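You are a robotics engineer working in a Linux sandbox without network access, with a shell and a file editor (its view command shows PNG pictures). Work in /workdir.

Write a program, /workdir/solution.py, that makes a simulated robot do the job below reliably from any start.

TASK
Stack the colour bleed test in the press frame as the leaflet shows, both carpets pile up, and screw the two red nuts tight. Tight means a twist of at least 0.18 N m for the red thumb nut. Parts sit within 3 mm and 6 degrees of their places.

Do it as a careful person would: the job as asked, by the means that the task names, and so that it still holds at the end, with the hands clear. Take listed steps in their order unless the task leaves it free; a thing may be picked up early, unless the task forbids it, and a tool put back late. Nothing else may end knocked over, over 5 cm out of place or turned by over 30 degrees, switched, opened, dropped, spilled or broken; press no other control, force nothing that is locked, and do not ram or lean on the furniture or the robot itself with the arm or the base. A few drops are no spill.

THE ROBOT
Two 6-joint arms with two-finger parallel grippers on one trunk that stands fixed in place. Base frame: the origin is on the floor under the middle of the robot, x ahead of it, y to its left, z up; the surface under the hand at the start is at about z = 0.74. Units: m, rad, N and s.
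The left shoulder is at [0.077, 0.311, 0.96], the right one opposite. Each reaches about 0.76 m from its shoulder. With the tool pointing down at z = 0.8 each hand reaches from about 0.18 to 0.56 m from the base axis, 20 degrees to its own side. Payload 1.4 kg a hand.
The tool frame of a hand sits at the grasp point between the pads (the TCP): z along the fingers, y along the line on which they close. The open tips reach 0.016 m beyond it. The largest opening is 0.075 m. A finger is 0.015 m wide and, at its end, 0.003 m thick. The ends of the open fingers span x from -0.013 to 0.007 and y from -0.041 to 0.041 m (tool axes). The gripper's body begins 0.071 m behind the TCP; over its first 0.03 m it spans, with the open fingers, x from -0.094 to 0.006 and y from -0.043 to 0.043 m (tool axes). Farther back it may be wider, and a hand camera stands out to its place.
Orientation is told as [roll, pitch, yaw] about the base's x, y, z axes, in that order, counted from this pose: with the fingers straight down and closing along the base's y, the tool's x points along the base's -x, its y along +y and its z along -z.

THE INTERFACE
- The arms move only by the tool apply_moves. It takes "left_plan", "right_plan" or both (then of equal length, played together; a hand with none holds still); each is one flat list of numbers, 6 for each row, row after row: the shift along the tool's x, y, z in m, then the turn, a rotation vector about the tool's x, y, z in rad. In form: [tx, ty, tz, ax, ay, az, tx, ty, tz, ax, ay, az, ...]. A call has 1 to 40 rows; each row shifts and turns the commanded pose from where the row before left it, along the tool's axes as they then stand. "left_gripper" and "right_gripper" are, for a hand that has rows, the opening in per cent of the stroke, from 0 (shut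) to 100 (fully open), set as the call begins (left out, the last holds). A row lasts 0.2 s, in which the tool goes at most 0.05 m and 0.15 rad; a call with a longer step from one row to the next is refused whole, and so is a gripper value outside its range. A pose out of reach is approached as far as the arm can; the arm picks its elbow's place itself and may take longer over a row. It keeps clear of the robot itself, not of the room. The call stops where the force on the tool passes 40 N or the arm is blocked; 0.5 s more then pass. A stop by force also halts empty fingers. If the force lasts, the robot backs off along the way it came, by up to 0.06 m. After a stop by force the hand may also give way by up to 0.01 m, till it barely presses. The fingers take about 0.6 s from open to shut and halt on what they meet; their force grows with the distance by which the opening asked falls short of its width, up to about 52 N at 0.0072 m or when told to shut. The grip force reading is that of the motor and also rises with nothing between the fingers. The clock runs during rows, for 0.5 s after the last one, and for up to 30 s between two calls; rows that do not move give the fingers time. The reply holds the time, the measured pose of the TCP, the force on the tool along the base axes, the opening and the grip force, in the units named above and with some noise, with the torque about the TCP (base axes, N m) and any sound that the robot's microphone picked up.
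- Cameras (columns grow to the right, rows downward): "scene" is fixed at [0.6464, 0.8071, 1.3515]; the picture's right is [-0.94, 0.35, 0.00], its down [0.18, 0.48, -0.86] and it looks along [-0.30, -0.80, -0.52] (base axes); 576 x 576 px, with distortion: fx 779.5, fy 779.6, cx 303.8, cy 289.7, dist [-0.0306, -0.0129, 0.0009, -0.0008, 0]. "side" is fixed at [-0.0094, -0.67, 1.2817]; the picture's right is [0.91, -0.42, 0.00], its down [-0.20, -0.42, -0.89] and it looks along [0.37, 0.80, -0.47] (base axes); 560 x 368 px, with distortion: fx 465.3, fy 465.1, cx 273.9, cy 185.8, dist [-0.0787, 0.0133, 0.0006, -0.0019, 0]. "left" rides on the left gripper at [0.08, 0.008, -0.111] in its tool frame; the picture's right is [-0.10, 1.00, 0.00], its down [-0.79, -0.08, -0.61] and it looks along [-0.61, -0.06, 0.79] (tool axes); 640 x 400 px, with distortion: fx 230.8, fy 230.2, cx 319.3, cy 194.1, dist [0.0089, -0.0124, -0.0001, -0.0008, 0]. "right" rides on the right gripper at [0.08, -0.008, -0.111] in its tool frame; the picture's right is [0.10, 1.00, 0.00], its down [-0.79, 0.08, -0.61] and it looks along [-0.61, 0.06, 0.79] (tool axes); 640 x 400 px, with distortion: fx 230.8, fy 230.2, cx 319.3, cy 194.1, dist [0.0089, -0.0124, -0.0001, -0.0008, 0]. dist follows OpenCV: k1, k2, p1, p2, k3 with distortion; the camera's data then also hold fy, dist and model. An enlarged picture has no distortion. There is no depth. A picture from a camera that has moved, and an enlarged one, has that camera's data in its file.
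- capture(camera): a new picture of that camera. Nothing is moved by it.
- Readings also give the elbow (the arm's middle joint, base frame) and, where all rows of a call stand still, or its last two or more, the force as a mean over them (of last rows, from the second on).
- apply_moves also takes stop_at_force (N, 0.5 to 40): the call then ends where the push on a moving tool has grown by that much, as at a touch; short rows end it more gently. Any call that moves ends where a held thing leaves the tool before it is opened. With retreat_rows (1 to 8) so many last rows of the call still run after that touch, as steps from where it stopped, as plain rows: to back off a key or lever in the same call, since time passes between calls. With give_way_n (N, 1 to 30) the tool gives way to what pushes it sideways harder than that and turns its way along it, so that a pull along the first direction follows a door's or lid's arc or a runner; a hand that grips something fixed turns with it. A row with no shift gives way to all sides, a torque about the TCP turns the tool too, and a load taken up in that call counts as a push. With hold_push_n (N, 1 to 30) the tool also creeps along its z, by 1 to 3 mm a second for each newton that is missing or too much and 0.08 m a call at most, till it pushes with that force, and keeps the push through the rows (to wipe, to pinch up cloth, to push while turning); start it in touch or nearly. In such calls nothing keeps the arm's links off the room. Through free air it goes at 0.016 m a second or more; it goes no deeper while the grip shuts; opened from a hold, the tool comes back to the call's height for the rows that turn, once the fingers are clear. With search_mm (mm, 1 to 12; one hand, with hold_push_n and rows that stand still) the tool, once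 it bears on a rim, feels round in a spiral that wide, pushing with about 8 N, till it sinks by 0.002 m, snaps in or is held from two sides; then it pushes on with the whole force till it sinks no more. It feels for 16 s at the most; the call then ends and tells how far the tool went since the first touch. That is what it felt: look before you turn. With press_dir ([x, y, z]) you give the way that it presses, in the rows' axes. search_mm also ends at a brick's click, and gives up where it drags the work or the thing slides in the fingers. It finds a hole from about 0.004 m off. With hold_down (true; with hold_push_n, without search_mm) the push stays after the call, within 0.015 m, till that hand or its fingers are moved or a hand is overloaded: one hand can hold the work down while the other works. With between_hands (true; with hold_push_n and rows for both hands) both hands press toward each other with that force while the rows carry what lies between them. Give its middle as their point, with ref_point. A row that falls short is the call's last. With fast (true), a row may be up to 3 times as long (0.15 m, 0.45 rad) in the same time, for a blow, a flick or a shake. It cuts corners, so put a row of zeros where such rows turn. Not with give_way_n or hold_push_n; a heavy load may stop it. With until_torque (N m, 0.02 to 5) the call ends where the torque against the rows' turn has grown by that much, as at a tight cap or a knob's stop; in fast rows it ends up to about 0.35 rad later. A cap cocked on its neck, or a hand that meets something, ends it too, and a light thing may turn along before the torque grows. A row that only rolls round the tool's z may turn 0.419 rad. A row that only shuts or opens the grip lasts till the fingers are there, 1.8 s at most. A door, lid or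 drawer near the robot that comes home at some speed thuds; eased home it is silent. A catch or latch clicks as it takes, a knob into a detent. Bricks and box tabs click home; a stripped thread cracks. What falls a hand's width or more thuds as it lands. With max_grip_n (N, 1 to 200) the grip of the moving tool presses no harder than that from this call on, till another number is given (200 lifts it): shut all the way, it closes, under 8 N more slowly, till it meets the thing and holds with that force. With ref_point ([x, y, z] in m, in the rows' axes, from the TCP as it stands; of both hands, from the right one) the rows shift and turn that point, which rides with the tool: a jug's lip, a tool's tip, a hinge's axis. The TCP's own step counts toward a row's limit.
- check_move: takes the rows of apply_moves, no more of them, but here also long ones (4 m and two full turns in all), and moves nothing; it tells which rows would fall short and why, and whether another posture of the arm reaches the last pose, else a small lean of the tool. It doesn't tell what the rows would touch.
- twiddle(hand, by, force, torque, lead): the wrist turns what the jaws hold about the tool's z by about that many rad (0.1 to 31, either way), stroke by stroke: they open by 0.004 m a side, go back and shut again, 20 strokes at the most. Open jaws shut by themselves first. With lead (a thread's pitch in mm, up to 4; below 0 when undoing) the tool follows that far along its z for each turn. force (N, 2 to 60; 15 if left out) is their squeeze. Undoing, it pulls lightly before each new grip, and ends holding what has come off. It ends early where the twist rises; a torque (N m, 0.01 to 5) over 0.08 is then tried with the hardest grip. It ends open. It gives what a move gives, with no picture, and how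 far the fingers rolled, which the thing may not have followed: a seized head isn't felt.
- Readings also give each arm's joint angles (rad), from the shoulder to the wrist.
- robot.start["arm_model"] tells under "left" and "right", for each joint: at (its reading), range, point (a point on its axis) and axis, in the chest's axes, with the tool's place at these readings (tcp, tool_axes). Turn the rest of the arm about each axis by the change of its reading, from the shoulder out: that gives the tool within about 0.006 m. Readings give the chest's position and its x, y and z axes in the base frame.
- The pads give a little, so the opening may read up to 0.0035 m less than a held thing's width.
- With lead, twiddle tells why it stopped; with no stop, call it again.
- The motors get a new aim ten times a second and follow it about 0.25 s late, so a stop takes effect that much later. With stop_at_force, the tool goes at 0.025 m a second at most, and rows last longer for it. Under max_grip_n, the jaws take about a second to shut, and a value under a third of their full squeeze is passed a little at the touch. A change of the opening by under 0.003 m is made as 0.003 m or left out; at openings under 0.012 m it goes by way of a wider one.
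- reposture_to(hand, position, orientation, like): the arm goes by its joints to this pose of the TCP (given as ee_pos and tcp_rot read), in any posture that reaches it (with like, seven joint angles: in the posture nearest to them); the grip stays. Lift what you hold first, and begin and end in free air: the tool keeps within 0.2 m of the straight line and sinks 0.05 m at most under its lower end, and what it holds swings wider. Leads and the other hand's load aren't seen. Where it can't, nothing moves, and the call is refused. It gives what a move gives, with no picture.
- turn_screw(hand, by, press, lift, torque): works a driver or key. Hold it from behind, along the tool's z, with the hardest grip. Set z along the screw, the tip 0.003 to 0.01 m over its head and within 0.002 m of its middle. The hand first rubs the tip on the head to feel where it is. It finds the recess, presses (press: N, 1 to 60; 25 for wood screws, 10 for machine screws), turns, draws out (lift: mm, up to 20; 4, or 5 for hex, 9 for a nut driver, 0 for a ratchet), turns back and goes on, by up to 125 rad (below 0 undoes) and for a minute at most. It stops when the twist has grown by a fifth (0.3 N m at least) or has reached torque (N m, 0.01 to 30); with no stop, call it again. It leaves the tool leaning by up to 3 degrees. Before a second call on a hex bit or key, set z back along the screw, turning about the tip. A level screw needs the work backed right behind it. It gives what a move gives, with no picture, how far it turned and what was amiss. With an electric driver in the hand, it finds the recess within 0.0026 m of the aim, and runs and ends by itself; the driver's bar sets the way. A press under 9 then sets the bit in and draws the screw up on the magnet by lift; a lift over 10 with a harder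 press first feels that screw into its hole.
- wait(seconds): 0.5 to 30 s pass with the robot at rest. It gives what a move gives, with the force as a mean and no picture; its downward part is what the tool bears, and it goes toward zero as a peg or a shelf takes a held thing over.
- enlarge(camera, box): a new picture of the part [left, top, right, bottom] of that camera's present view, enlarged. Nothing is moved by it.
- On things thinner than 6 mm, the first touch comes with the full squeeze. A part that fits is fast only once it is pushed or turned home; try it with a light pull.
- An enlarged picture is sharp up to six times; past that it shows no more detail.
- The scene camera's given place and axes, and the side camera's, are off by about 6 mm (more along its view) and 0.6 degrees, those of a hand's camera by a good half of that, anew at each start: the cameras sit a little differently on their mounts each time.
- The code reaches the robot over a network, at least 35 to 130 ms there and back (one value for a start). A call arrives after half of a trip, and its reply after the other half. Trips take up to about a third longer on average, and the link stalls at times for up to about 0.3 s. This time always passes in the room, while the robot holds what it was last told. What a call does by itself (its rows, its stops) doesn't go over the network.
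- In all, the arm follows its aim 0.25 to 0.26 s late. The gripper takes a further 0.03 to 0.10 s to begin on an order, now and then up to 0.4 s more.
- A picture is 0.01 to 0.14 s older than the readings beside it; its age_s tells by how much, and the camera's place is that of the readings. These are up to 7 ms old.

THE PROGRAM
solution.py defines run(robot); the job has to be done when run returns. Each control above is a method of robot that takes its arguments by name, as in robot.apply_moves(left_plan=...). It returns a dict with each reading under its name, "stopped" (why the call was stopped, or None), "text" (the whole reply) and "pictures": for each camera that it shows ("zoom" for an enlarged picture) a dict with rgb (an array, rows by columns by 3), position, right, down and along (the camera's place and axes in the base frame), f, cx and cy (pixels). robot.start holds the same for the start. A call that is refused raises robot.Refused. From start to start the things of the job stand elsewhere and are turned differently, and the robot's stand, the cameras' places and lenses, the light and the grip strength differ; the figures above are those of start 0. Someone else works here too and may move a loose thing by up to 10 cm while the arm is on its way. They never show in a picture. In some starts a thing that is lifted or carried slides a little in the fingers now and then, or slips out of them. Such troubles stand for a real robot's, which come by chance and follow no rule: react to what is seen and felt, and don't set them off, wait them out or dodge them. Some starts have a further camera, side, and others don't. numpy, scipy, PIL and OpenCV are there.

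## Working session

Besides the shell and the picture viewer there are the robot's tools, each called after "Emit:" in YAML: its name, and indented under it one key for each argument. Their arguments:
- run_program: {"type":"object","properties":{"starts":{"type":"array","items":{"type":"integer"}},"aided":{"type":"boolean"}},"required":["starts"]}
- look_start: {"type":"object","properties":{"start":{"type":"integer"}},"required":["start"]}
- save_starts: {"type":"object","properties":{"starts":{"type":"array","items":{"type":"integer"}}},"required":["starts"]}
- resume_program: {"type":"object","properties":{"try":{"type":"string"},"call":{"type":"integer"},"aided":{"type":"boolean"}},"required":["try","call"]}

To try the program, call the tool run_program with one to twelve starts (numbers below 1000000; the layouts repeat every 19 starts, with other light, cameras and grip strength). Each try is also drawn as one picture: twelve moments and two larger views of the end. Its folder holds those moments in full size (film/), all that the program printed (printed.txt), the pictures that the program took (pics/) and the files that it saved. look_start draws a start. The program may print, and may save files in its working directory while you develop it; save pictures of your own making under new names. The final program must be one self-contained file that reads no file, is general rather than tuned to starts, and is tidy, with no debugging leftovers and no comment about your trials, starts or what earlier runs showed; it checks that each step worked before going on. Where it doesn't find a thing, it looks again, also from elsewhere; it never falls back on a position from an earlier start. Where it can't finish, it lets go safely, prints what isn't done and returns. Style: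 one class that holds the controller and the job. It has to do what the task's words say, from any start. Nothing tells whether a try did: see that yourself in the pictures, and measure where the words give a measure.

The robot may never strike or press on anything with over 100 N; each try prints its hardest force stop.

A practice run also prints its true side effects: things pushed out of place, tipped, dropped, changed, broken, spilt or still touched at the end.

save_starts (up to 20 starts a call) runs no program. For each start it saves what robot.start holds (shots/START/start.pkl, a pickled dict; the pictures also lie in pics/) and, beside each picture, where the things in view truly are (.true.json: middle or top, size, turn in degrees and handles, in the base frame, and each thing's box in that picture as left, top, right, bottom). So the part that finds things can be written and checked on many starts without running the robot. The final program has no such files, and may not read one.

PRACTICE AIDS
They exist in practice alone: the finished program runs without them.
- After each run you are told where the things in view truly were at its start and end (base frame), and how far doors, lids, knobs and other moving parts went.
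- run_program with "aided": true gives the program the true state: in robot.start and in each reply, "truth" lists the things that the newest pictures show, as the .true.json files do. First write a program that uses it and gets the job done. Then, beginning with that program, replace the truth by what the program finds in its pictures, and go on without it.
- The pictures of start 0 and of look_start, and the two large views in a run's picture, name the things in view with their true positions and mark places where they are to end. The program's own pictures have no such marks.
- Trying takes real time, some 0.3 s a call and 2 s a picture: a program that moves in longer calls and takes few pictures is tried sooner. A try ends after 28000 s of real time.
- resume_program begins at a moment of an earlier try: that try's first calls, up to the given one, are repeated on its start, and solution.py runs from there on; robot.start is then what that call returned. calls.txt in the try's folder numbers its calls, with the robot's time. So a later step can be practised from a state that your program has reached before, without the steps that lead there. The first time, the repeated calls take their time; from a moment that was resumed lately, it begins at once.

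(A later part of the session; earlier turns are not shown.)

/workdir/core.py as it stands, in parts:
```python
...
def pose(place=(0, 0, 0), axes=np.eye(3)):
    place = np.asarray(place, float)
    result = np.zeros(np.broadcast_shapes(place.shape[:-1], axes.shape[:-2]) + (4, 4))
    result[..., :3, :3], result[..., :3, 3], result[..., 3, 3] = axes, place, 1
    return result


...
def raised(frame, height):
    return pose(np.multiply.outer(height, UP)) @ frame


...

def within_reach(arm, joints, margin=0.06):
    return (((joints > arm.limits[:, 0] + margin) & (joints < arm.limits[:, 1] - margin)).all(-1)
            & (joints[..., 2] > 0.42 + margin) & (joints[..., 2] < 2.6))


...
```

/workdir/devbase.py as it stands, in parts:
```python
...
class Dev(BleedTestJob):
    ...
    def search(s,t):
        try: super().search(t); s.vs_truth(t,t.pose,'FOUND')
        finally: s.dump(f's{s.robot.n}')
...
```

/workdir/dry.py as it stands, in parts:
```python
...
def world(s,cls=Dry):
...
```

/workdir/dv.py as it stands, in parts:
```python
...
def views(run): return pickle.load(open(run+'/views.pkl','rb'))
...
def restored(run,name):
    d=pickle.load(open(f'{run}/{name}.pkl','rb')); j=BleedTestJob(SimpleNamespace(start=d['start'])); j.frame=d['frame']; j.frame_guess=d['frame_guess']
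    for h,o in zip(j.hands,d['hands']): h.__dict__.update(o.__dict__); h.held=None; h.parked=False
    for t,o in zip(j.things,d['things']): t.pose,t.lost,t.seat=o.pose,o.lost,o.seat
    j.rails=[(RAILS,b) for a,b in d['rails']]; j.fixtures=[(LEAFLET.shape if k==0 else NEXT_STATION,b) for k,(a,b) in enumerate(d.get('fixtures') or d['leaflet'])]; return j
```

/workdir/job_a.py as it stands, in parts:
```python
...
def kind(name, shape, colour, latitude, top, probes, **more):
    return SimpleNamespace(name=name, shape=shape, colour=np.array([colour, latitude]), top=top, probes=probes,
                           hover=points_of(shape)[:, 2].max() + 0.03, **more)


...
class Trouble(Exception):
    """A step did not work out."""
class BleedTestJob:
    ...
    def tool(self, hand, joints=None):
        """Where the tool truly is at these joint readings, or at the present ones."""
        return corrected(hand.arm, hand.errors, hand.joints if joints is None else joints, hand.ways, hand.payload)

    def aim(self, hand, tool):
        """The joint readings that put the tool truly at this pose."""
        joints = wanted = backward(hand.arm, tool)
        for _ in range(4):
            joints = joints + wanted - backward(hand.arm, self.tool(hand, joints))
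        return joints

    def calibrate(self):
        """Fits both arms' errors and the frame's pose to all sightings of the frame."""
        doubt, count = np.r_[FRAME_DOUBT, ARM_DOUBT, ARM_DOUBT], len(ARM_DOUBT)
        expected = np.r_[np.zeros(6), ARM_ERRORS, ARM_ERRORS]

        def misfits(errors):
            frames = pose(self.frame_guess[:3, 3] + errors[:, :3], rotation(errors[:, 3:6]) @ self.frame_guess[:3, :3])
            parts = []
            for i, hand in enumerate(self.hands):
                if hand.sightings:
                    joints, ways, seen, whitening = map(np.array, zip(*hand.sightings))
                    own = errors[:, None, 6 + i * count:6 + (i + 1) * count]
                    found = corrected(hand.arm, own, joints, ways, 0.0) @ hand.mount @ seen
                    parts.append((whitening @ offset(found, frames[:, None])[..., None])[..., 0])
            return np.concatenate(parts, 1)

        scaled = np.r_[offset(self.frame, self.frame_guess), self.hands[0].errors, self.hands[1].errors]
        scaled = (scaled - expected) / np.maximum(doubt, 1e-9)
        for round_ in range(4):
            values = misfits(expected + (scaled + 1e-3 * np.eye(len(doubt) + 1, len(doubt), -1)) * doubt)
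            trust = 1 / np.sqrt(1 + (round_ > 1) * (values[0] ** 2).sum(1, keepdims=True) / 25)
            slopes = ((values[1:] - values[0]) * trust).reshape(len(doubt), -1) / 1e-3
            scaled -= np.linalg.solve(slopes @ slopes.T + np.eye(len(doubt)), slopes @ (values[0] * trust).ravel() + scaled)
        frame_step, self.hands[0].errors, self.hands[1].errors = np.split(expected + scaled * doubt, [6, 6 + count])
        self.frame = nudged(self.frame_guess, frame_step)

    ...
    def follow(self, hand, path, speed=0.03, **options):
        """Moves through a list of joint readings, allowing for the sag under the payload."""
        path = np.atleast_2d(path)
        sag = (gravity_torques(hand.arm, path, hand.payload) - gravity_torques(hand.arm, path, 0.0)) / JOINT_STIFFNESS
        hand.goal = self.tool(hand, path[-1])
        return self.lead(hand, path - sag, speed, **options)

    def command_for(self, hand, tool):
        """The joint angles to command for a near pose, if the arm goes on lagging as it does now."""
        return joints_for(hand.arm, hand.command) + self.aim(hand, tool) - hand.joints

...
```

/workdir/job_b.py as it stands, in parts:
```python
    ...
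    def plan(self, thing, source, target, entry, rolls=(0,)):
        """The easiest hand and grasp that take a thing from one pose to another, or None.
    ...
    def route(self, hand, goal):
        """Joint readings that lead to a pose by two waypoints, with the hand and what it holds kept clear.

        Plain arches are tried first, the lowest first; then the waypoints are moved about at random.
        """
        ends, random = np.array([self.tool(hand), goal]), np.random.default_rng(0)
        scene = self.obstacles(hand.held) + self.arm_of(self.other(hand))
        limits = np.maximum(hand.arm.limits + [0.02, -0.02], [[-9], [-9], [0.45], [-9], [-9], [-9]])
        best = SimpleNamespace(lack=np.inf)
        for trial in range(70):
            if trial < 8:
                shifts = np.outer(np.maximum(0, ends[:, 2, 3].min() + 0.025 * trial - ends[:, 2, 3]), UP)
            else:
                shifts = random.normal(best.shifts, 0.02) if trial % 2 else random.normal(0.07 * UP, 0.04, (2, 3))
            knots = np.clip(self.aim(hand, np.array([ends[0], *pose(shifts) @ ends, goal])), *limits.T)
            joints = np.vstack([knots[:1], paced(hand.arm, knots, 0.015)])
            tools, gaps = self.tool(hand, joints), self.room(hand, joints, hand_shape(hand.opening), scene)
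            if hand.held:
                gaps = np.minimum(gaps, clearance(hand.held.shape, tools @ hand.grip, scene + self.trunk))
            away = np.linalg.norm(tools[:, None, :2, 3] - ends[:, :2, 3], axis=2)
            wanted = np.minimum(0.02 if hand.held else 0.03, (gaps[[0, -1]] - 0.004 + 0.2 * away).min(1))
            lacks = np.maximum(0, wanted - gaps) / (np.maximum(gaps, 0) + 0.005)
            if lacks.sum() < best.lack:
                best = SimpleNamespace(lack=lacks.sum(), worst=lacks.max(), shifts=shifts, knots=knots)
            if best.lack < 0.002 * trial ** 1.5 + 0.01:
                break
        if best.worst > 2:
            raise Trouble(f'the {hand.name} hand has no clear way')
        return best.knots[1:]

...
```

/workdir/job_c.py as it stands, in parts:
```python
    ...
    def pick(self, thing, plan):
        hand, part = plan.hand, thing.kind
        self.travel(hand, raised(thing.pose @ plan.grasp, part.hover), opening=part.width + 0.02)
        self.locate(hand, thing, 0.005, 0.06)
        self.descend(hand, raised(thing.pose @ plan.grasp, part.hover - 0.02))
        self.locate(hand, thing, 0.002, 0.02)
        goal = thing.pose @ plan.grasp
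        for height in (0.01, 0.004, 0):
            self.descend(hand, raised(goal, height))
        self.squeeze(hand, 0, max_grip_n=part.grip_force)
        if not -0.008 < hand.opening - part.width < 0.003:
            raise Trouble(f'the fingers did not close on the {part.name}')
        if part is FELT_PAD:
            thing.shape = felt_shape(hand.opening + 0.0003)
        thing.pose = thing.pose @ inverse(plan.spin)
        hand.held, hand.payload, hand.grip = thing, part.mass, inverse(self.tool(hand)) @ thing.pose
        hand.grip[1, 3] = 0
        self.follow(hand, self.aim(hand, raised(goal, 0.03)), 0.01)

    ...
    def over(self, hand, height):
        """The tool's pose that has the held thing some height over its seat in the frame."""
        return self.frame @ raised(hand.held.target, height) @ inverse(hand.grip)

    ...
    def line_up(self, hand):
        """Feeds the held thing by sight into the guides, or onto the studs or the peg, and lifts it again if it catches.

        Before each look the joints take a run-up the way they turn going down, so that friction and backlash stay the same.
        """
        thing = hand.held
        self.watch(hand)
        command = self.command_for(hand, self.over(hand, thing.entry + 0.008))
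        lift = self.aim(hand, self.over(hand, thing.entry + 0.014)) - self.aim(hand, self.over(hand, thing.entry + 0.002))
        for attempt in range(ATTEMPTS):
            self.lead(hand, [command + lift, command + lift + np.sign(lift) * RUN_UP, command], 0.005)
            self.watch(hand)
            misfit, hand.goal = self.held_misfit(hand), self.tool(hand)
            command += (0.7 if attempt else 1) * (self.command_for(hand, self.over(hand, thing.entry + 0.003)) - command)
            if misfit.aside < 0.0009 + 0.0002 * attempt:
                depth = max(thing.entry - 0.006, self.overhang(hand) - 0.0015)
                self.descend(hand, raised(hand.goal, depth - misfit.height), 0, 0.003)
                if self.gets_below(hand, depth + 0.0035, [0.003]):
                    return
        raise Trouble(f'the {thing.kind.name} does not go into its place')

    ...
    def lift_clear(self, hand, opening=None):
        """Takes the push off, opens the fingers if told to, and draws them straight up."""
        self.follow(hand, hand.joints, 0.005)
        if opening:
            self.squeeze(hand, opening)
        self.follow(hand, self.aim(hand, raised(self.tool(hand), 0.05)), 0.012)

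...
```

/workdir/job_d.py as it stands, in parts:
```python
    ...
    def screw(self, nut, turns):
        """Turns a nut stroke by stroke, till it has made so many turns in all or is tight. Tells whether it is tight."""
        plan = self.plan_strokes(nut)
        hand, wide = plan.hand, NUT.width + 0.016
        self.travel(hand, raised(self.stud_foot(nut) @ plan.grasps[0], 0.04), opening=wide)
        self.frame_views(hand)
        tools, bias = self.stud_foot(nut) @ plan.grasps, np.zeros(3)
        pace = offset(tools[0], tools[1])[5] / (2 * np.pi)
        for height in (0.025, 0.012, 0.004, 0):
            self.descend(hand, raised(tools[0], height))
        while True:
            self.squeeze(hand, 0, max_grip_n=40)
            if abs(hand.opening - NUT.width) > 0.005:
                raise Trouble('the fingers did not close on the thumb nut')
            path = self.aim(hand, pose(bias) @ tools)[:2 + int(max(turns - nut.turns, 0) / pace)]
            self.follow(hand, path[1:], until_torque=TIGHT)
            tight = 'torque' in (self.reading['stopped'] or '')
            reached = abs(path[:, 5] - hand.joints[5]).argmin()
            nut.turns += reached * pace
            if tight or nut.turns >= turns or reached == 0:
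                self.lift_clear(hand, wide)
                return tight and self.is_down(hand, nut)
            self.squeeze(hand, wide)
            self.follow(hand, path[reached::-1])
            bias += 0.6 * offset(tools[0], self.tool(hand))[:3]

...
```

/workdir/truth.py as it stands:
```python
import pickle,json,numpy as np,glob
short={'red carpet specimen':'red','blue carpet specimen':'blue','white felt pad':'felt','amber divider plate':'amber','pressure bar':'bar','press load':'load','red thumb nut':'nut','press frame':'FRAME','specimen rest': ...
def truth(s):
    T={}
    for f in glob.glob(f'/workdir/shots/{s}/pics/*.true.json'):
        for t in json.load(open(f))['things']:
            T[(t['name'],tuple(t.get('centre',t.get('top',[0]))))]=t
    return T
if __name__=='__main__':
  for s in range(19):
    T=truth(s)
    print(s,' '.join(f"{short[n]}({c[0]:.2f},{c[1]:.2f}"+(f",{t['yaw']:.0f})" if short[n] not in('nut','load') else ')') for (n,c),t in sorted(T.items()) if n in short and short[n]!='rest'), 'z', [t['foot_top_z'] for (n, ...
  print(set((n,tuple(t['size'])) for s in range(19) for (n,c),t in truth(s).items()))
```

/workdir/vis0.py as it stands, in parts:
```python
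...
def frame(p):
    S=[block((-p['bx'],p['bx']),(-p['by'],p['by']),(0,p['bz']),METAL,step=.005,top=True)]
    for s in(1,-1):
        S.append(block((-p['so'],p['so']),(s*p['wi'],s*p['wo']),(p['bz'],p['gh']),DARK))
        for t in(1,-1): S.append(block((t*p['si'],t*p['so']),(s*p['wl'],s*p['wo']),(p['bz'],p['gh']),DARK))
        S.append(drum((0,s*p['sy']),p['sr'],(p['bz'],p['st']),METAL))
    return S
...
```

```bash
cd /workdir && cat > t51.py <<'E'
import glob,re,sys
from dv import *
rows=[]
for run in sorted(glob.glob('runs/03[0-3]_start*')):
    try: V=views(run)
    except Exception: continue
    part=None; first=True; 
    for l in open(run+'/out.txt'):
        if l.startswith('PART'): part=int(l.split()[1]); first=True; cnt=0
        if 'PICK' in l: pick=l.strip(); first=True
        m=re.search(r'fit \[(\d+)',l)
        if m: n=int(m.group(1))
        if 'SEEN line_up' in l and first:
            first=False
            v=np.array(re.search(r'\[(.*?)\]',l).group(1).split(),float)
            d=[d for d in V if d['n']==n][0]
            rows.append((run[5:],part,d['hand'],d['joints'][2],v,pick))
j=restored('runs/033_start2046','survey'); a=j.hands[0].arm
print(a.points, a.limits, np.arctan2(a.points[2][0]-a.points[3][0],a.points[3][2]-a.points[2][2]))
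print(len(rows))
for p in range(9):
    R=[r for r in rows if r[1]==p]; j3=np.array([r[3] for r in R]); t=np.array([np.hypot(*r[4][3:5])*20 for r in R])
    print(p,len(R),'j3 pct',np.percentile(j3,[0,10,25,50,90]).round(2),'tilt mrad',np.percentile(t,[50,75,90,100]).round(0))
for r in rows:
    if np.hypot(*r[4][3:5])*20>45 or r[3]<.68: print(r[0],r[1],r[2],'%.2f'%r[3],r[4],r[5][:40])
E
OMP_NUM_THREADS=1 python t51.py; cat dry.py
```

```text
[[ 0.0602  0.3001  0.919 ]
 [ 0.0802  0.3     0.9599]
 [ 0.0802  0.3001  1.2239]
 [ 0.0201  0.3001  1.4689]
 [-0.0193  0.3001  1.5429]
 [ 0.0202  0.2648  1.543 ]] [[-2.5831  3.0194]
 [-1.5359  2.0595]
 [ 0.0349  3.0543]
 [-1.5359  1.4128]
 [ 0.0349  3.1067]
 [-2.0595  2.0595]] 0.24028940604390836
410
0 48 j3 pct [0.72 0.85 0.91 1.09 1.71] tilt mrad [ 8. 11. 16. 38.]
1 49 j3 pct [0.58 0.62 0.84 1.   1.58] tilt mrad [  8.  13.  23. 152.]
2 47 j3 pct [0.8  0.87 0.96 1.11 1.44] tilt mrad [ 6.  8. 11. 21.]
3 47 j3 pct [0.81 0.85 0.95 1.15 1.46] tilt mrad [ 7. 10. 22. 68.]
4 47 j3 pct [0.51 0.62 0.77 0.99 1.56] tilt mrad [  8.  14.  37. 131.]
5 44 j3 pct [0.84 0.88 0.95 1.18 1.49] tilt mrad [10. 12. 15. 59.]
6 45 j3 pct [0.86 0.88 0.95 1.39 1.57] tilt mrad [15. 22. 30. 58.]
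7 42 j3 pct [0.85 0.9  1.04 1.27 1.74] tilt mrad [ 8. 14. 20. 31.]
8 41 j3 pct [0.86 1.06 1.2  1.35 1.76] tilt mrad [13. 16. 21. 72.]
030_start0 4 left 1.49 [ 0.3  0.7 24.5 -2.3 -0.6  0.3] PICK left cost 1.3 yaw -84 tilt 5 shift 
031_start1008 1 left 0.60 [-3.1  1.  21.9  0.8  0.6 -0. ] PICK left cost 1.6 yaw -84 tilt 14 shift
031_start1008 4 left 0.62 [-2.3  0.1 27.3 -0.2 -0.4 -0.1] PICK left cost 1.6 yaw -88 tilt 14 shift
031_start1018 1 left 1.48 [ 0.6 -5.3 29.4 -7.2  2.4 -0.2] PICK left cost 1.3 yaw -70 tilt 25 shift
031_start1018 4 left 1.12 [ 0.   5.1 28.5  6.4  1.4  0.2] PICK left cost 1.3 yaw -70 tilt 4 shift 
031_start1020 4 left 0.61 [-1.1  2.7 28.8 -1.6  0.4  1. ] PICK left cost 2.7 yaw -72 tilt 19 shift
031_start1020 6 right 0.86 [ 2.  -1.5 28.5  2.6 -1.3  0.2] PICK right cost 1.1 yaw 59 tilt 15 shift
031_start1022 1 left 0.67 [ 3.   0.9 31.2  0.1 -0.4  0.1] PICK left cost 1.8 yaw -88 tilt 40 shift
032_start2015 1 left 0.58 [-1.3 -0.9 29.6  0.  -0.2  0.4] PICK left cost 1.5 yaw -84 tilt 14 shift
032_start2015 4 left 0.54 [-2.7 -1.7 28.2 -0.3 -0.6 -0.1] PICK left cost 1.7 yaw -88 tilt 14 shift
032_start2015 5 right 0.94 [-2.   3.5 24.   0.6 -2.9 -0. ] PICK right cost 1.1 yaw 43 tilt 14 shift
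032_start2022 8 right 1.08 [-1.9  0.1 18.5  3.6  0.2 -0.5] PICK right cost 1.1 yaw 89 tilt 25 shift
032_start2027 1 left 0.58 [-4.1 -0.9 28.9  0.2  0.  -0.1] PICK left cost 2.2 yaw -68 tilt 14 shift
032_start2029 1 left 0.62 [-2.2  4.7 29.2 -0.4  0.   0.4] PICK left cost 1.7 yaw -88 tilt 35 shift
032_start2029 4 left 0.58 [-2.2  2.5 29.5  0.2  0.1  0.3] PICK left cost 1.9 yaw -92 tilt 35 shift
032_start2031 3 right 1.17 [ 0.3  2.5 23.7  3.4  0.3  0.5] PICK right cost 1.3 yaw 96 tilt 5 shift 
033_start2020 8 left 1.33 [-3.9 -1.  17.7  2.4 -0.1  0.1] PICK left cost 1.1 yaw -105 tilt 14 shif
033_start2028 1 left 0.61 [-1.8 -3.6 26.  -7.2 -0.3 -0.6] PICK left cost 1.7 yaw -56 tilt 19 shift
033_start2034 1 left 0.62 [-2.4 -2.5 30.9  0.  -0.3 -0.2] PICK left cost 1.6 yaw -80 tilt 14 shift
033_start2034 4 left 0.51 [-2.6 -1.2 28.1  0.  -0.7  0.1] PICK left cost 1.7 yaw -88 tilt 14 shift
033_start2046 4 left 0.61 [-2.5  0.9 24.1 -3.3  0.7  0.1] PICK left cost 2.1 yaw -68 tilt 14 shift
033_start2048 1 left 0.58 [ 0.7  2.5 29.9  0.6  0.2 -0.2] PICK left cost 2.0 yaw -92 tilt 40 shift
033_start2048 4 right 0.66 [ 3.8  1.  31.9 -0.2  2.6 -0.7] PICK right cost 1.6 yaw 92 tilt 23 shift
from dv import *
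import truth
K=dict(red=RED_CARPET,blue=BLUE_CARPET,felt=FELT_PAD,amber=AMBER_PLATE,bar=BAR,load=LOAD,nut=NUT)
class Mock:
    class Refused(Exception): pass
    def __init__(s,st): s.start=st; s.r={k:v for k,v in st.items() if k!='pictures'}; s.r.update(stopped=None,text=''); s.rows=0; s.calls=0; s.width=0; s.job=None; s.worst=[]
    def wait(s,seconds): return dict(s.r)
    def apply_moves(s,**k):
        s.calls+=1
        for h in s.job.hands:
            n=h.name
            if n+'_plan' in k:
                P=rpose(s.r,n); rows=np.reshape(k[n+'_plan'],(-1,6)); s.rows+=len(rows); assert len(rows)<=40
                assert np.linalg.norm(rows[:,:3],axis=1).max()<=.05 and np.linalg.norm(rows[:,3:],axis=1).max()<=.15,rows
                Ps=[]
                for r in rows: P=P@pose(r[:3],rotation(r[3:])); Ps.append(P)
                J=joints_for(h.arm,np.array(Ps))
                if not within_reach(h.arm,J,0.0).all(): print('   REACH',n,s.job.tag,sys._getframe(3).f_code.co_name,J[~within_reach(h.arm,J,0.)][0],end='')
                s.r[n+'_ee_pos']=P[:3,3]; s.r[n+'_tcp_rot']=Rotation.from_matrix(P[:3,:3]@POINTING_DOWN).as_euler('xyz')
                if n+'_gripper' in k: s.r[n+'_gripper_width']=max(k[n+'_gripper']*.00075,s.width if k[n+'_gripper']==0 else 0)
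        return dict(s.r)
class Dry(BleedTestJob):
    tag=''
    def locate(s,*a): pass
    def watch(s,*a): pass
    def frame_views(s,*a): pass
    def inspect(s,h,t): t.seat=t.target
    def pick(s,t,p):
        s.robot.width=t.kind.width; g=t.pose@p.grasp; s.out.append('%s:%s %.1f y%d t%d'%(t.kind.name[-4:],p.hand.name[0],p.cost,np.degrees(np.arctan2(-g[1,0],-g[0,0])),np.degrees(np.arcsin(-g[2,0])))); super().pick(t,p); p.hand.payload=0
    def route(s,h,goal):
        t=time.time(); k=super().route(h,goal); J=paced(h.arm,np.vstack([h.joints,k]),.01); scene=s.obstacles(h.held)+s.arm_of(s.other(h)); T=s.tool(h,J)
        g=s.room(h,J,hand_shape(h.opening),scene)
        if h.held: g=np.minimum(g,clearance(h.held.shape,T@h.grip,scene+s.trunk))
        away=np.linalg.norm(T[:,None,:2,3]-T[[0,-1],:2,3],axis=2).min(1)
        m=g[away>.03].min() if (away>.03).any() else .05
        if m<.01 or time.time()-t>3: s.out.append('[gap %.0f %.1fs %s]'%(m*1e3,time.time()-t,sys._getframe(3).f_code.co_name))
        return k
    def post_witness(s,h,t,p):
        super().post_witness(h,t,p); w=s.other(h); e=(s.tool(w)@w.mount-p)[:3,3]; o=(s.tool(h)@h.mount-p)[:3,3]
        s.out[-1]+=' W-' if w.parked else ' W%d/%d'%(np.degrees(np.arccos(e@o/np.linalg.norm(e)/np.linalg.norm(o))),np.linalg.norm(e)*100)
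def world(s,cls=Dry):
    st=pickle.load(open(f'shots/{s}/start.pkl','rb')); r=Mock(st); j=cls(r); r.job=j; j.out=[]
    c=[c for n,c in truth.truth(s) if n=='press frame'][0]; j.frame=pose([c[0],c[1],TABLE]); T=true_things(s,j.frame)
    j.fixtures=[(LEAFLET.shape,p) for n,p in T if n=='leaflet']+[(NEXT_STATION,j.frame)]
    for t in j.things:
        for i,(n,p) in enumerate(T):
            if K.get(n) is t.kind: t.pose=p; t.lost=False; T.pop(i); break
        if t.pose is not None and t.kind.feet[0]: j.rails.append((RAILS,raised(t.pose,-REST_TOP)))
    left,right=j.things[-2:]
    if not right.lost and left.pose[1,3]<right.pose[1,3]: left.pose,right.pose=right.pose,left.pose
    return j
if __name__=='__main__':
  for s in map(int,sys.argv[1:]):
    j=world(s); t0=time.time()
    for i,t in enumerate(j.things):
        j.tag=i
        if t.pose is None: j.out.append('?'); t.seat=t.target; continue
        try: j.insert(j.fetch(t))
        except Trouble as e: j.out.append('TROUBLE '+str(e)); t.seat=t.target; [setattr(h,'held',None) for h in j.hands]
    for n in j.things[-2:]:
        p=j.plan_strokes(n); j.out.append('S%s%d'%(p.hand.name[0],len(p.grasps)))
    print(s,' | '.join(j.out),'cpu',round(time.time()-t0),'rows',j.robot.rows,flush=True)
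```

```bash
cd /workdir && ls -la job_*.py core.py solution.py && grep -n "0\.42\|0\.45" core.py job_*.py
```

```text
-rw-r--r-- 1 agent agent 26670 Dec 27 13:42 core.py
-rw-r--r-- 1 agent agent 20362 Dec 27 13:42 job_a.py
-rw-r--r-- 1 agent agent  8759 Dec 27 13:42 job_b.py
-rw-r--r-- 1 agent agent 10232 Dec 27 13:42 job_c.py
-rw-r--r-- 1 agent agent  9937 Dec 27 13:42 job_d.py
-rw-r--r-- 1 agent agent 83603 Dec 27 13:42 solution.py
core.py:151:            & (joints[..., 2] > 0.42 + margin) & (joints[..., 2] < 2.6))
job_a.py:16:TABLE_VIEWS = [(0.42, 0.20, 0.96, 0, 10), (0.37, 0.02, 0.95, -70, 15), (0.33, 0.24, 0.95, -90, 5), (0.30, 0.18, 0.94, 0, -8)]
job_a.py:32:RED_CARPET = kind('red carpet', carpet_shape(RED), (-0.8, 0.55, 0.16), (0.45, 0.2, 0.09), 0.01, **PAD)
job_a.py:35:AMBER_PLATE = kind('amber plate', plate_shape(), (-0.12, 0.17, -0.85), (0.45, 0.15, 0.3), 0.006, **PAD)
job_a.py:36:BAR = kind('pressure bar', bar_shape(), (0.15, -0.07, 0.17), (0.45, 0.07, 0.06), BAR_THICKNESS, oblong_probes(0.022, 0.088),
job_a.py:40:NUT = kind('thumb nut', nut_shape(), (-0.4, 0.78, 0.04), (0.45, 0.28, 0.1), 0.02, ring_probes(0.009, 0.021),
job_b.py:26:        slack = np.minimum(slack, joints[..., 2] - 0.42).min(0)
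job_b.py:80:        limits = np.maximum(hand.arm.limits + [0.02, -0.02], [[-9], [-9], [0.45], [-9], [-9], [-9]])
```

```bash
cd /workdir && cp job_a.py old/job_a33.py && cp job_b.py old/job_b33.py && cp job_c.py old/job_c33.py && cp job_d.py old/job_d33.py && cp core.py old/core33.py && python - <<'E'
import re
def sub(f,a,b,n=1):
    s=open(f).read(); assert s.count(a)==n,(f,a,s.count(a)); open(f,'w').write(s.replace(a,b))
sub('core.py','''def within_reach(arm, joints, margin=0.06):
    return (((joints > arm.limits[:, 0] + margin) & (joints < arm.limits[:, 1] - margin)).all(-1)
            & (joints[..., 2] > 0.42 + margin) & (joints[..., 2] < 2.6))''','''STRETCHED = 0.42


def within_reach(arm, joints, margin=0.06):
    return (((joints > arm.limits[:, 0] + margin) & (joints < arm.limits[:, 1] - margin)).all(-1)
            & (joints[..., 2] > STRETCHED + margin) & (joints[..., 2] < 2.6))''')
sub('job_a.py','''    def calibrate(self):''','''    def reach(self, hand, tool):
        """The joint readings for a pose that the hand is to go to, if that is not too far away."""
        joints = self.aim(hand, tool)
        if (joints[..., 2] < STRETCHED).any():
            raise Trouble(f'the {hand.name} hand cannot reach that far')
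        return joints

    def calibrate(self):''')
sub('job_a.py','hand.command) + self.aim(hand, tool) - hand.joints','hand.command) + self.reach(hand, tool) - hand.joints')
sub('job_b.py','slack = np.minimum(slack, joints[..., 2] - 0.42).min(0)','slack = np.minimum(slack, 1.5 * (joints[..., 2] - STRETCHED) ** 2).min(0)')
sub('job_b.py','''        limits = np.maximum(hand.arm.limits + [0.02, -0.02], [[-9], [-9], [0.45], [-9], [-9], [-9]])
        best = SimpleNamespace(lack=np.inf)''','''        limits, best = hand.arm.limits + [0.02, -0.02], SimpleNamespace(lack=np.inf)
        limits[2, 0], last = STRETCHED, self.reach(hand, goal)''')
sub('job_b.py','knots = np.clip(self.aim(hand, np.array([ends[0], *pose(shifts) @ ends, goal])), *limits.T)','knots = np.clip([hand.joints, *self.aim(hand, pose(shifts) @ ends), last], *limits.T)')
sub('job_c.py','self.follow(hand, self.aim(hand, raised(goal, 0.03)), 0.01)','self.follow(hand, self.reach(hand, raised(goal, 0.03)), 0.01)')
sub('job_c.py','lift = self.aim(hand, self.over(hand, thing.entry + 0.014)) - self.aim(hand, self.over(hand, thing.entry + 0.002))','lift = self.reach(hand, self.over(hand, thing.entry + 0.014)) - self.reach(hand, self.over(hand, thing.entry + 0.002))')
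sub('job_c.py','self.follow(hand, self.aim(hand, raised(self.tool(hand), 0.05)), 0.012)','self.follow(hand, self.reach(hand, raised(self.tool(hand), 0.05)), 0.012)')
sub('job_d.py','path = self.aim(hand, pose(bias) @ tools)','path = self.reach(hand, pose(bias) @ tools)')
E
./mk.sh full.py; cat > t52.py <<'E'
from dry import *
for s in map(int,sys.argv[1:]):
    j=world(s); out=[]
    for i,t in enumerate(j.things):
        if t.pose is None: t.seat=t.target; continue
        if i in(0,1,2,3,4,5):
            p=j.plan(t,t.pose,j.frame@t.target,t.entry)
            if p:
                g=t.pose@p.grasp; e=j.frame@raised(t.target,t.entry)@p.spin@p.grasp
                out.append('%s:%s %.1f t%d j3 %.2f>%.2f'%(t.kind.name[-4:],p.hand.name[0],p.cost,np.degrees(np.arcsin(-g[2,0])),j.aim(p.hand,g)[2],j.aim(p.hand,e)[2]))
            else: out.append('none')
        t.seat=t.target
    print(s,' | '.join(out),flush=True)
E
export OMP_NUM_THREADS=1; (python t52.py 0 1 2 3 4 5 6 7 8 > /tmp/a.txt &  python t52.py 9 10 11 12 13 14 15 16 17 18 > /tmp/b.txt; wait); cat /tmp/a.txt /tmp/b.txt
```

```text
0 rpet:l 1.3 t19 j3 2.45>1.68 | felt:l 1.3 t14 j3 2.09>1.60 | late:r 1.3 t5 j3 1.78>1.14 | rpet:r 1.3 t5 j3 2.12>1.14 | felt:l 1.3 t5 j3 1.64>1.41 |  bar:r 1.3 t40 j3 1.68>1.35
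1 rpet:l 1.3 t24 j3 1.94>0.96 | felt:l 2.0 t24 j3 1.50>0.86 | late:r 2.6 t25 j3 0.70>1.21 | rpet:r 1.3 t20 j3 1.38>1.08 | felt:l 2.7 t24 j3 0.80>0.81 |  bar:r 1.1 t19 j3 1.83>1.14
2 rpet:l 1.6 t34 j3 1.68>0.92 | felt:l 1.5 t35 j3 1.18>0.97 | late:r 1.5 t5 j3 1.08>0.99 | rpet:r 1.7 t15 j3 1.60>1.19 | none |  bar:r 1.2 t14 j3 2.13>1.16
3 rpet:r 1.3 t25 j3 1.09>1.64 | felt:r 1.5 t29 j3 0.95>1.70 | late:r 1.3 t5 j3 1.52>1.35 | rpet:r 1.3 t5 j3 1.95>1.35 | felt:l 1.4 t19 j3 1.39>0.92 |  bar:r 1.1 t19 j3 1.09>1.54
4 rpet:l 1.4 t14 j3 2.43>1.60 | felt:l 1.3 t10 j3 2.13>1.51 | late:r 1.3 t5 j3 1.74>1.15 | rpet:r 1.3 t5 j3 2.13>1.15 | felt:l 1.3 t0 j3 1.78>1.31 |  bar:r 1.5 t39 j3 1.96>1.35
5 rpet:r 1.4 t14 j3 1.22>1.60 | felt:l 1.3 t15 j3 2.30>1.39 | late:r 1.3 t5 j3 1.54>1.41 | rpet:r 1.3 t5 j3 1.97>1.41 | felt:l 1.3 t5 j3 1.88>1.14 |  bar:l 1.2 t14 j3 1.75>1.34
6 rpet:r 1.8 t40 j3 0.98>1.66 | felt:l 1.3 t10 j3 2.35>1.69 | late:r 1.4 t14 j3 1.60>1.11 | rpet:r 1.4 t14 j3 2.00>1.11 | felt:l 1.3 t5 j3 1.99>1.62 |  bar:l 1.2 t14 j3 2.28>1.72
7 rpet:l 1.3 t19 j3 2.00>1.08 | felt:l 1.3 t14 j3 1.57>0.97 | late:r 3.1 t40 j3 0.73>1.24 | rpet:r 1.8 t24 j3 1.37>0.96 | felt:l 1.3 t14 j3 0.98>0.97 |  bar:l 1.2 t19 j3 1.97>1.02
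8 rpet:l 1.3 t19 j3 1.98>1.08 | felt:l 1.3 t14 j3 1.57>0.97 | late:r 1.5 t25 j3 2.09>0.96 | rpet:r 1.5 t25 j3 2.35>0.96 | felt:l 1.4 t14 j3 0.96>0.97 |  bar:l 1.1 t20 j3 2.28>1.06
9 rpet:l 1.5 t10 j3 2.57>1.72 | felt:l 1.3 t14 j3 2.32>1.77 | late:r 1.4 t14 j3 1.64>1.11 | rpet:r 1.4 t20 j3 2.05>1.26 | felt:l 1.3 t5 j3 1.90>1.62 |  bar:l 1.1 t14 j3 2.24>1.61
10 rpet:l 1.3 t19 j3 1.93>1.22 | felt:l 1.3 t14 j3 1.48>1.09 | late:r 1.3 t5 j3 1.41>1.12 | rpet:r 1.3 t5 j3 1.84>1.12 | felt:l 1.3 t19 j3 0.99>1.22 |  bar:r 1.1 t14 j3 1.60>1.27
11 rpet:l 1.3 t19 j3 2.42>1.43 | felt:l 1.3 t14 j3 2.08>1.33 | late:r 1.4 t14 j3 1.44>1.09 | rpet:r 1.3 t15 j3 1.83>1.09 | felt:l 1.4 t0 j3 1.54>0.99 |  bar:l 1.1 t15 j3 2.29>1.23
12 rpet:r 1.9 t29 j3 1.44>1.83 | felt:l 1.3 t10 j3 2.41>1.27 | late:r 1.3 t5 j3 1.68>1.41 | rpet:r 1.3 t5 j3 2.08>1.41 | felt:l 1.3 t5 j3 2.13>1.14 |  bar:l 1.7 t-20 j3 1.97>1.09
13 rpet:l 1.4 t25 j3 2.20>0.96 | felt:l 1.4 t25 j3 1.89>0.96 | late:r 1.4 t14 j3 1.02>0.97 | rpet:r 1.4 t15 j3 1.58>0.97 | none |  bar:r 1.1 t19 j3 1.58>1.12
14 rpet:l 1.4 t25 j3 2.27>1.08 | felt:l 1.4 t25 j3 2.10>1.08 | late:r 1.3 t5 j3 1.57>1.35 | rpet:r 1.3 t5 j3 1.99>1.35 | felt:l 1.6 t19 j3 1.75>0.92 |  bar:r 1.2 t14 j3 2.14>1.47
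15 rpet:r 1.9 t39 j3 0.83>1.01 | felt:l 1.8 t45 j3 1.55>0.95 | late:r 1.7 t34 j3 1.62>0.94 | rpet:r 1.6 t35 j3 1.99>0.94 | felt:l 2.2 t40 j3 0.74>0.85 |  bar:r 1.2 t24 j3 1.59>0.99
16 rpet:r 1.2 t19 j3 1.60>1.83 | felt:l 1.3 t14 j3 2.01>1.12 | late:r 1.3 t5 j3 1.76>1.62 | rpet:r 1.3 t5 j3 2.14>1.62 | felt:l 1.3 t14 j3 1.63>1.12 |  bar:r 1.8 t-14 j3 2.56>1.44
17 rpet:l 1.3 t19 j3 2.43>1.68 | felt:l 1.3 t14 j3 2.08>1.60 | late:r 1.3 t5 j3 1.48>1.14 | rpet:r 1.3 t5 j3 1.90>1.14 | felt:l 1.3 t5 j3 1.62>1.41 |  bar:l 1.1 t14 j3 2.13>1.44
18 rpet:l 1.3 t19 j3 2.42>1.68 | felt:l 1.3 t14 j3 2.06>1.60 | late:r 1.4 t5 j3 1.59>1.14 | rpet:r 1.4 t5 j3 2.01>1.14 | felt:l 1.3 t0 j3 1.54>1.31 |  bar:l 1.1 t14 j3 2.22>1.54
```

```bash
cd /workdir && cat t45.py t46.py; grep -n "^PART 9\|SCREW\|DOWN" runs/033_start2024/out.txt runs/033_start2034/out.txt runs/033_start2048/out.txt runs/033_start2045/out.txt | cut -c1-260
```

```text
import pickle,sys
r=sys.argv[1]; a=int(sys.argv[2])
L=pickle.load(open(f'/workdir/runs/{r}/log.pkl','rb')); stroke=None
for i,(n,k,x) in enumerate(L):
    if i<a: continue
    if 'until_torque' in k:
        h='left' if 'left_plan' in k else 'right'; stroke=(i+1,h[0],len(k[h+'_plan'])//6,'STOP' if x['stopped'] else '',x[h+'_moment'],x[h+'_force'],x[h+'_ee_pos'][2],x[h+'_gripper_width'])
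        T=x.get('truth') or []
        print(*stroke,[(t['centre'][2],t['yaw']) for t in sorted(T,key=lambda t:-t['centre'][1]) if 'nut' in t['name']],[(t['foot_top_z'],t['tilt']) for t in T if 'bar' in t['name']])
import pickle,sys
r=sys.argv[1]; a,b=map(int,sys.argv[2:4])
L=pickle.load(open(f'/workdir/runs/{r}/log.pkl','rb'))
for i,(n,k,x) in enumerate(L):
    if a<=i+1<=b and x.get('truth'):
        T=x['truth']; g=lambda s:[(round(t['centre'][0]*1e3),round(t['centre'][1]*1e3),round(t['foot_top_z'][0]*1e3)-740,round(t['foot_top_z'][1]*1e3)-740,int(t['yaw']),t['tilt']) for t in T if s in t['name']]
        print(i+1,'T' if 'until_torque' in k else n[0],g('bar'),g('load'),[f for f in g('felt') if f[2]>40],[f[2:5] for f in g('nut') if f[1]>30])
runs/033_start2024/out.txt:486:PART 9 tighten 540 761.9
runs/033_start2024/out.txt:524:  DOWN True [([0.435, -0.024, 0.808], -90.0, 2), ([0.434, 0.047, 0.812], 56.0, 0), ([0.435, -0.097, 0.82], -12.0, 0), ([0.435, -0.025, 0.783], -90.0, 0)]
runs/033_start2024/out.txt:525:  SCREW 607 left True 6.63 [0.25, 0.04, -0.01]
runs/033_start2024/out.txt:560:  DOWN True [([0.435, -0.026, 0.807], -91.0, 0), ([0.434, 0.047, 0.812], -160.0, 0), ([0.435, -0.097, 0.813], -55.0, 0), ([0.434, -0.025, 0.783], -90.0, 0)]
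runs/033_start2024/out.txt:561:  SCREW 670 right True 6.08 [0.14, 0.14, 0.02]
runs/033_start2024/out.txt:572:  DOWN True [([0.435, -0.026, 0.807], -91.0, 0), ([0.434, 0.047, 0.812], -160.0, 0), ([0.435, -0.097, 0.813], -55.0, 0), ([0.434, -0.025, 0.783], -90.0, 0)]
runs/033_start2024/out.txt:573:  SCREW 686 left True 6.63 [0.12, 0.28, 0.02]
runs/033_start2034/out.txt:455:PART 9 tighten 524 758.6
runs/033_start2034/out.txt:492:  DOWN True [([0.486, -0.024, 0.808], -90.0, 2), ([0.485, -0.097, 0.82], -123.0, 0), ([0.485, 0.047, 0.812], -9.0, 0), ([0.485, -0.025, 0.783], -90.0, 0)]
runs/033_start2034/out.txt:493:  SCREW 591 left True 6.58 [0.25, 0.21, 0.05]
runs/033_start2034/out.txt:529:  DOWN True [([0.485, -0.026, 0.806], -90.0, 0), ([0.485, -0.097, 0.812], 175.0, 0), ([0.485, 0.047, 0.812], 134.0, 0), ([0.485, -0.025, 0.783], -90.0, 0)]
runs/033_start2034/out.txt:530:  SCREW 654 right True 6.21 [-0.01, 0.02, -0.08]
runs/033_start2034/out.txt:542:  DOWN True [([0.485, -0.026, 0.806], -90.0, 0), ([0.485, -0.097, 0.812], 175.0, 0), ([0.485, 0.047, 0.812], 133.0, 0), ([0.485, -0.025, 0.783], -90.0, 0)]
runs/033_start2034/out.txt:543:  SCREW 670 left True 6.62 [-0.04, 0.1, -0.17]
runs/033_start2048/out.txt:529:PART 9 tighten 586 881.6
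runs/033_start2048/out.txt:580:  SCREW 683 left False 6.71 [0.1, -0.04, 0.16]
runs/033_start2048/out.txt:619:  DOWN True [([0.536, -0.026, 0.806], -90.0, 0), ([0.535, -0.097, 0.813], -123.0, 0), ([0.535, 0.047, 0.812], -167.0, 0), ([0.535, -0.025, 0.783], -90.0, 0)]
runs/033_start2048/out.txt:620:  SCREW 755 right True 6.21 [0.03, 0.02, -0.05]
runs/033_start2048/out.txt:631:  DOWN True [([0.536, -0.026, 0.806], -90.0, 0), ([0.535, -0.097, 0.813], -123.0, 0), ([0.535, 0.047, 0.812], -167.0, 0), ([0.535, -0.025, 0.783], -90.0, 0)]
runs/033_start2048/out.txt:632:  SCREW 770 left True 6.76 [0.02, 0.17, 0.0]
runs/033_start2045/out.txt:491:PART 9 tighten 554 826.1
runs/033_start2045/out.txt:526:  SCREW 619 right False 6.71 [-0.15, 0.44, 0.01]
runs/033_start2045/out.txt:562:  SCREW 689 left False 7.01 [-0.13, -0.18, 0.21]
runs/033_start2045/out.txt:573:  DOWN True [([0.386, -0.025, 0.805], 90.0, 0), ([0.385, 0.047, 0.811], 63.0, 0), ([0.385, -0.097, 0.811], 51.0, 0), ([0.385, -0.025, 0.783], -90.0, 0)]
runs/033_start2045/out.txt:574:  SCREW 704 right True 7.10 [0.01, -0.07, -0.09]
runs/033_start2045/out.txt:586:  DOWN True [([0.386, -0.025, 0.805], 90.0, 0), ([0.385, 0.047, 0.811], 63.0, 0), ([0.385, -0.097, 0.811], 42.0, 0), ([0.385, -0.025, 0.783], -90.0, 0)]
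runs/033_start2045/out.txt:587:  SCREW 720 left True 7.04 [-0.21, -0.07, -0.08]
```

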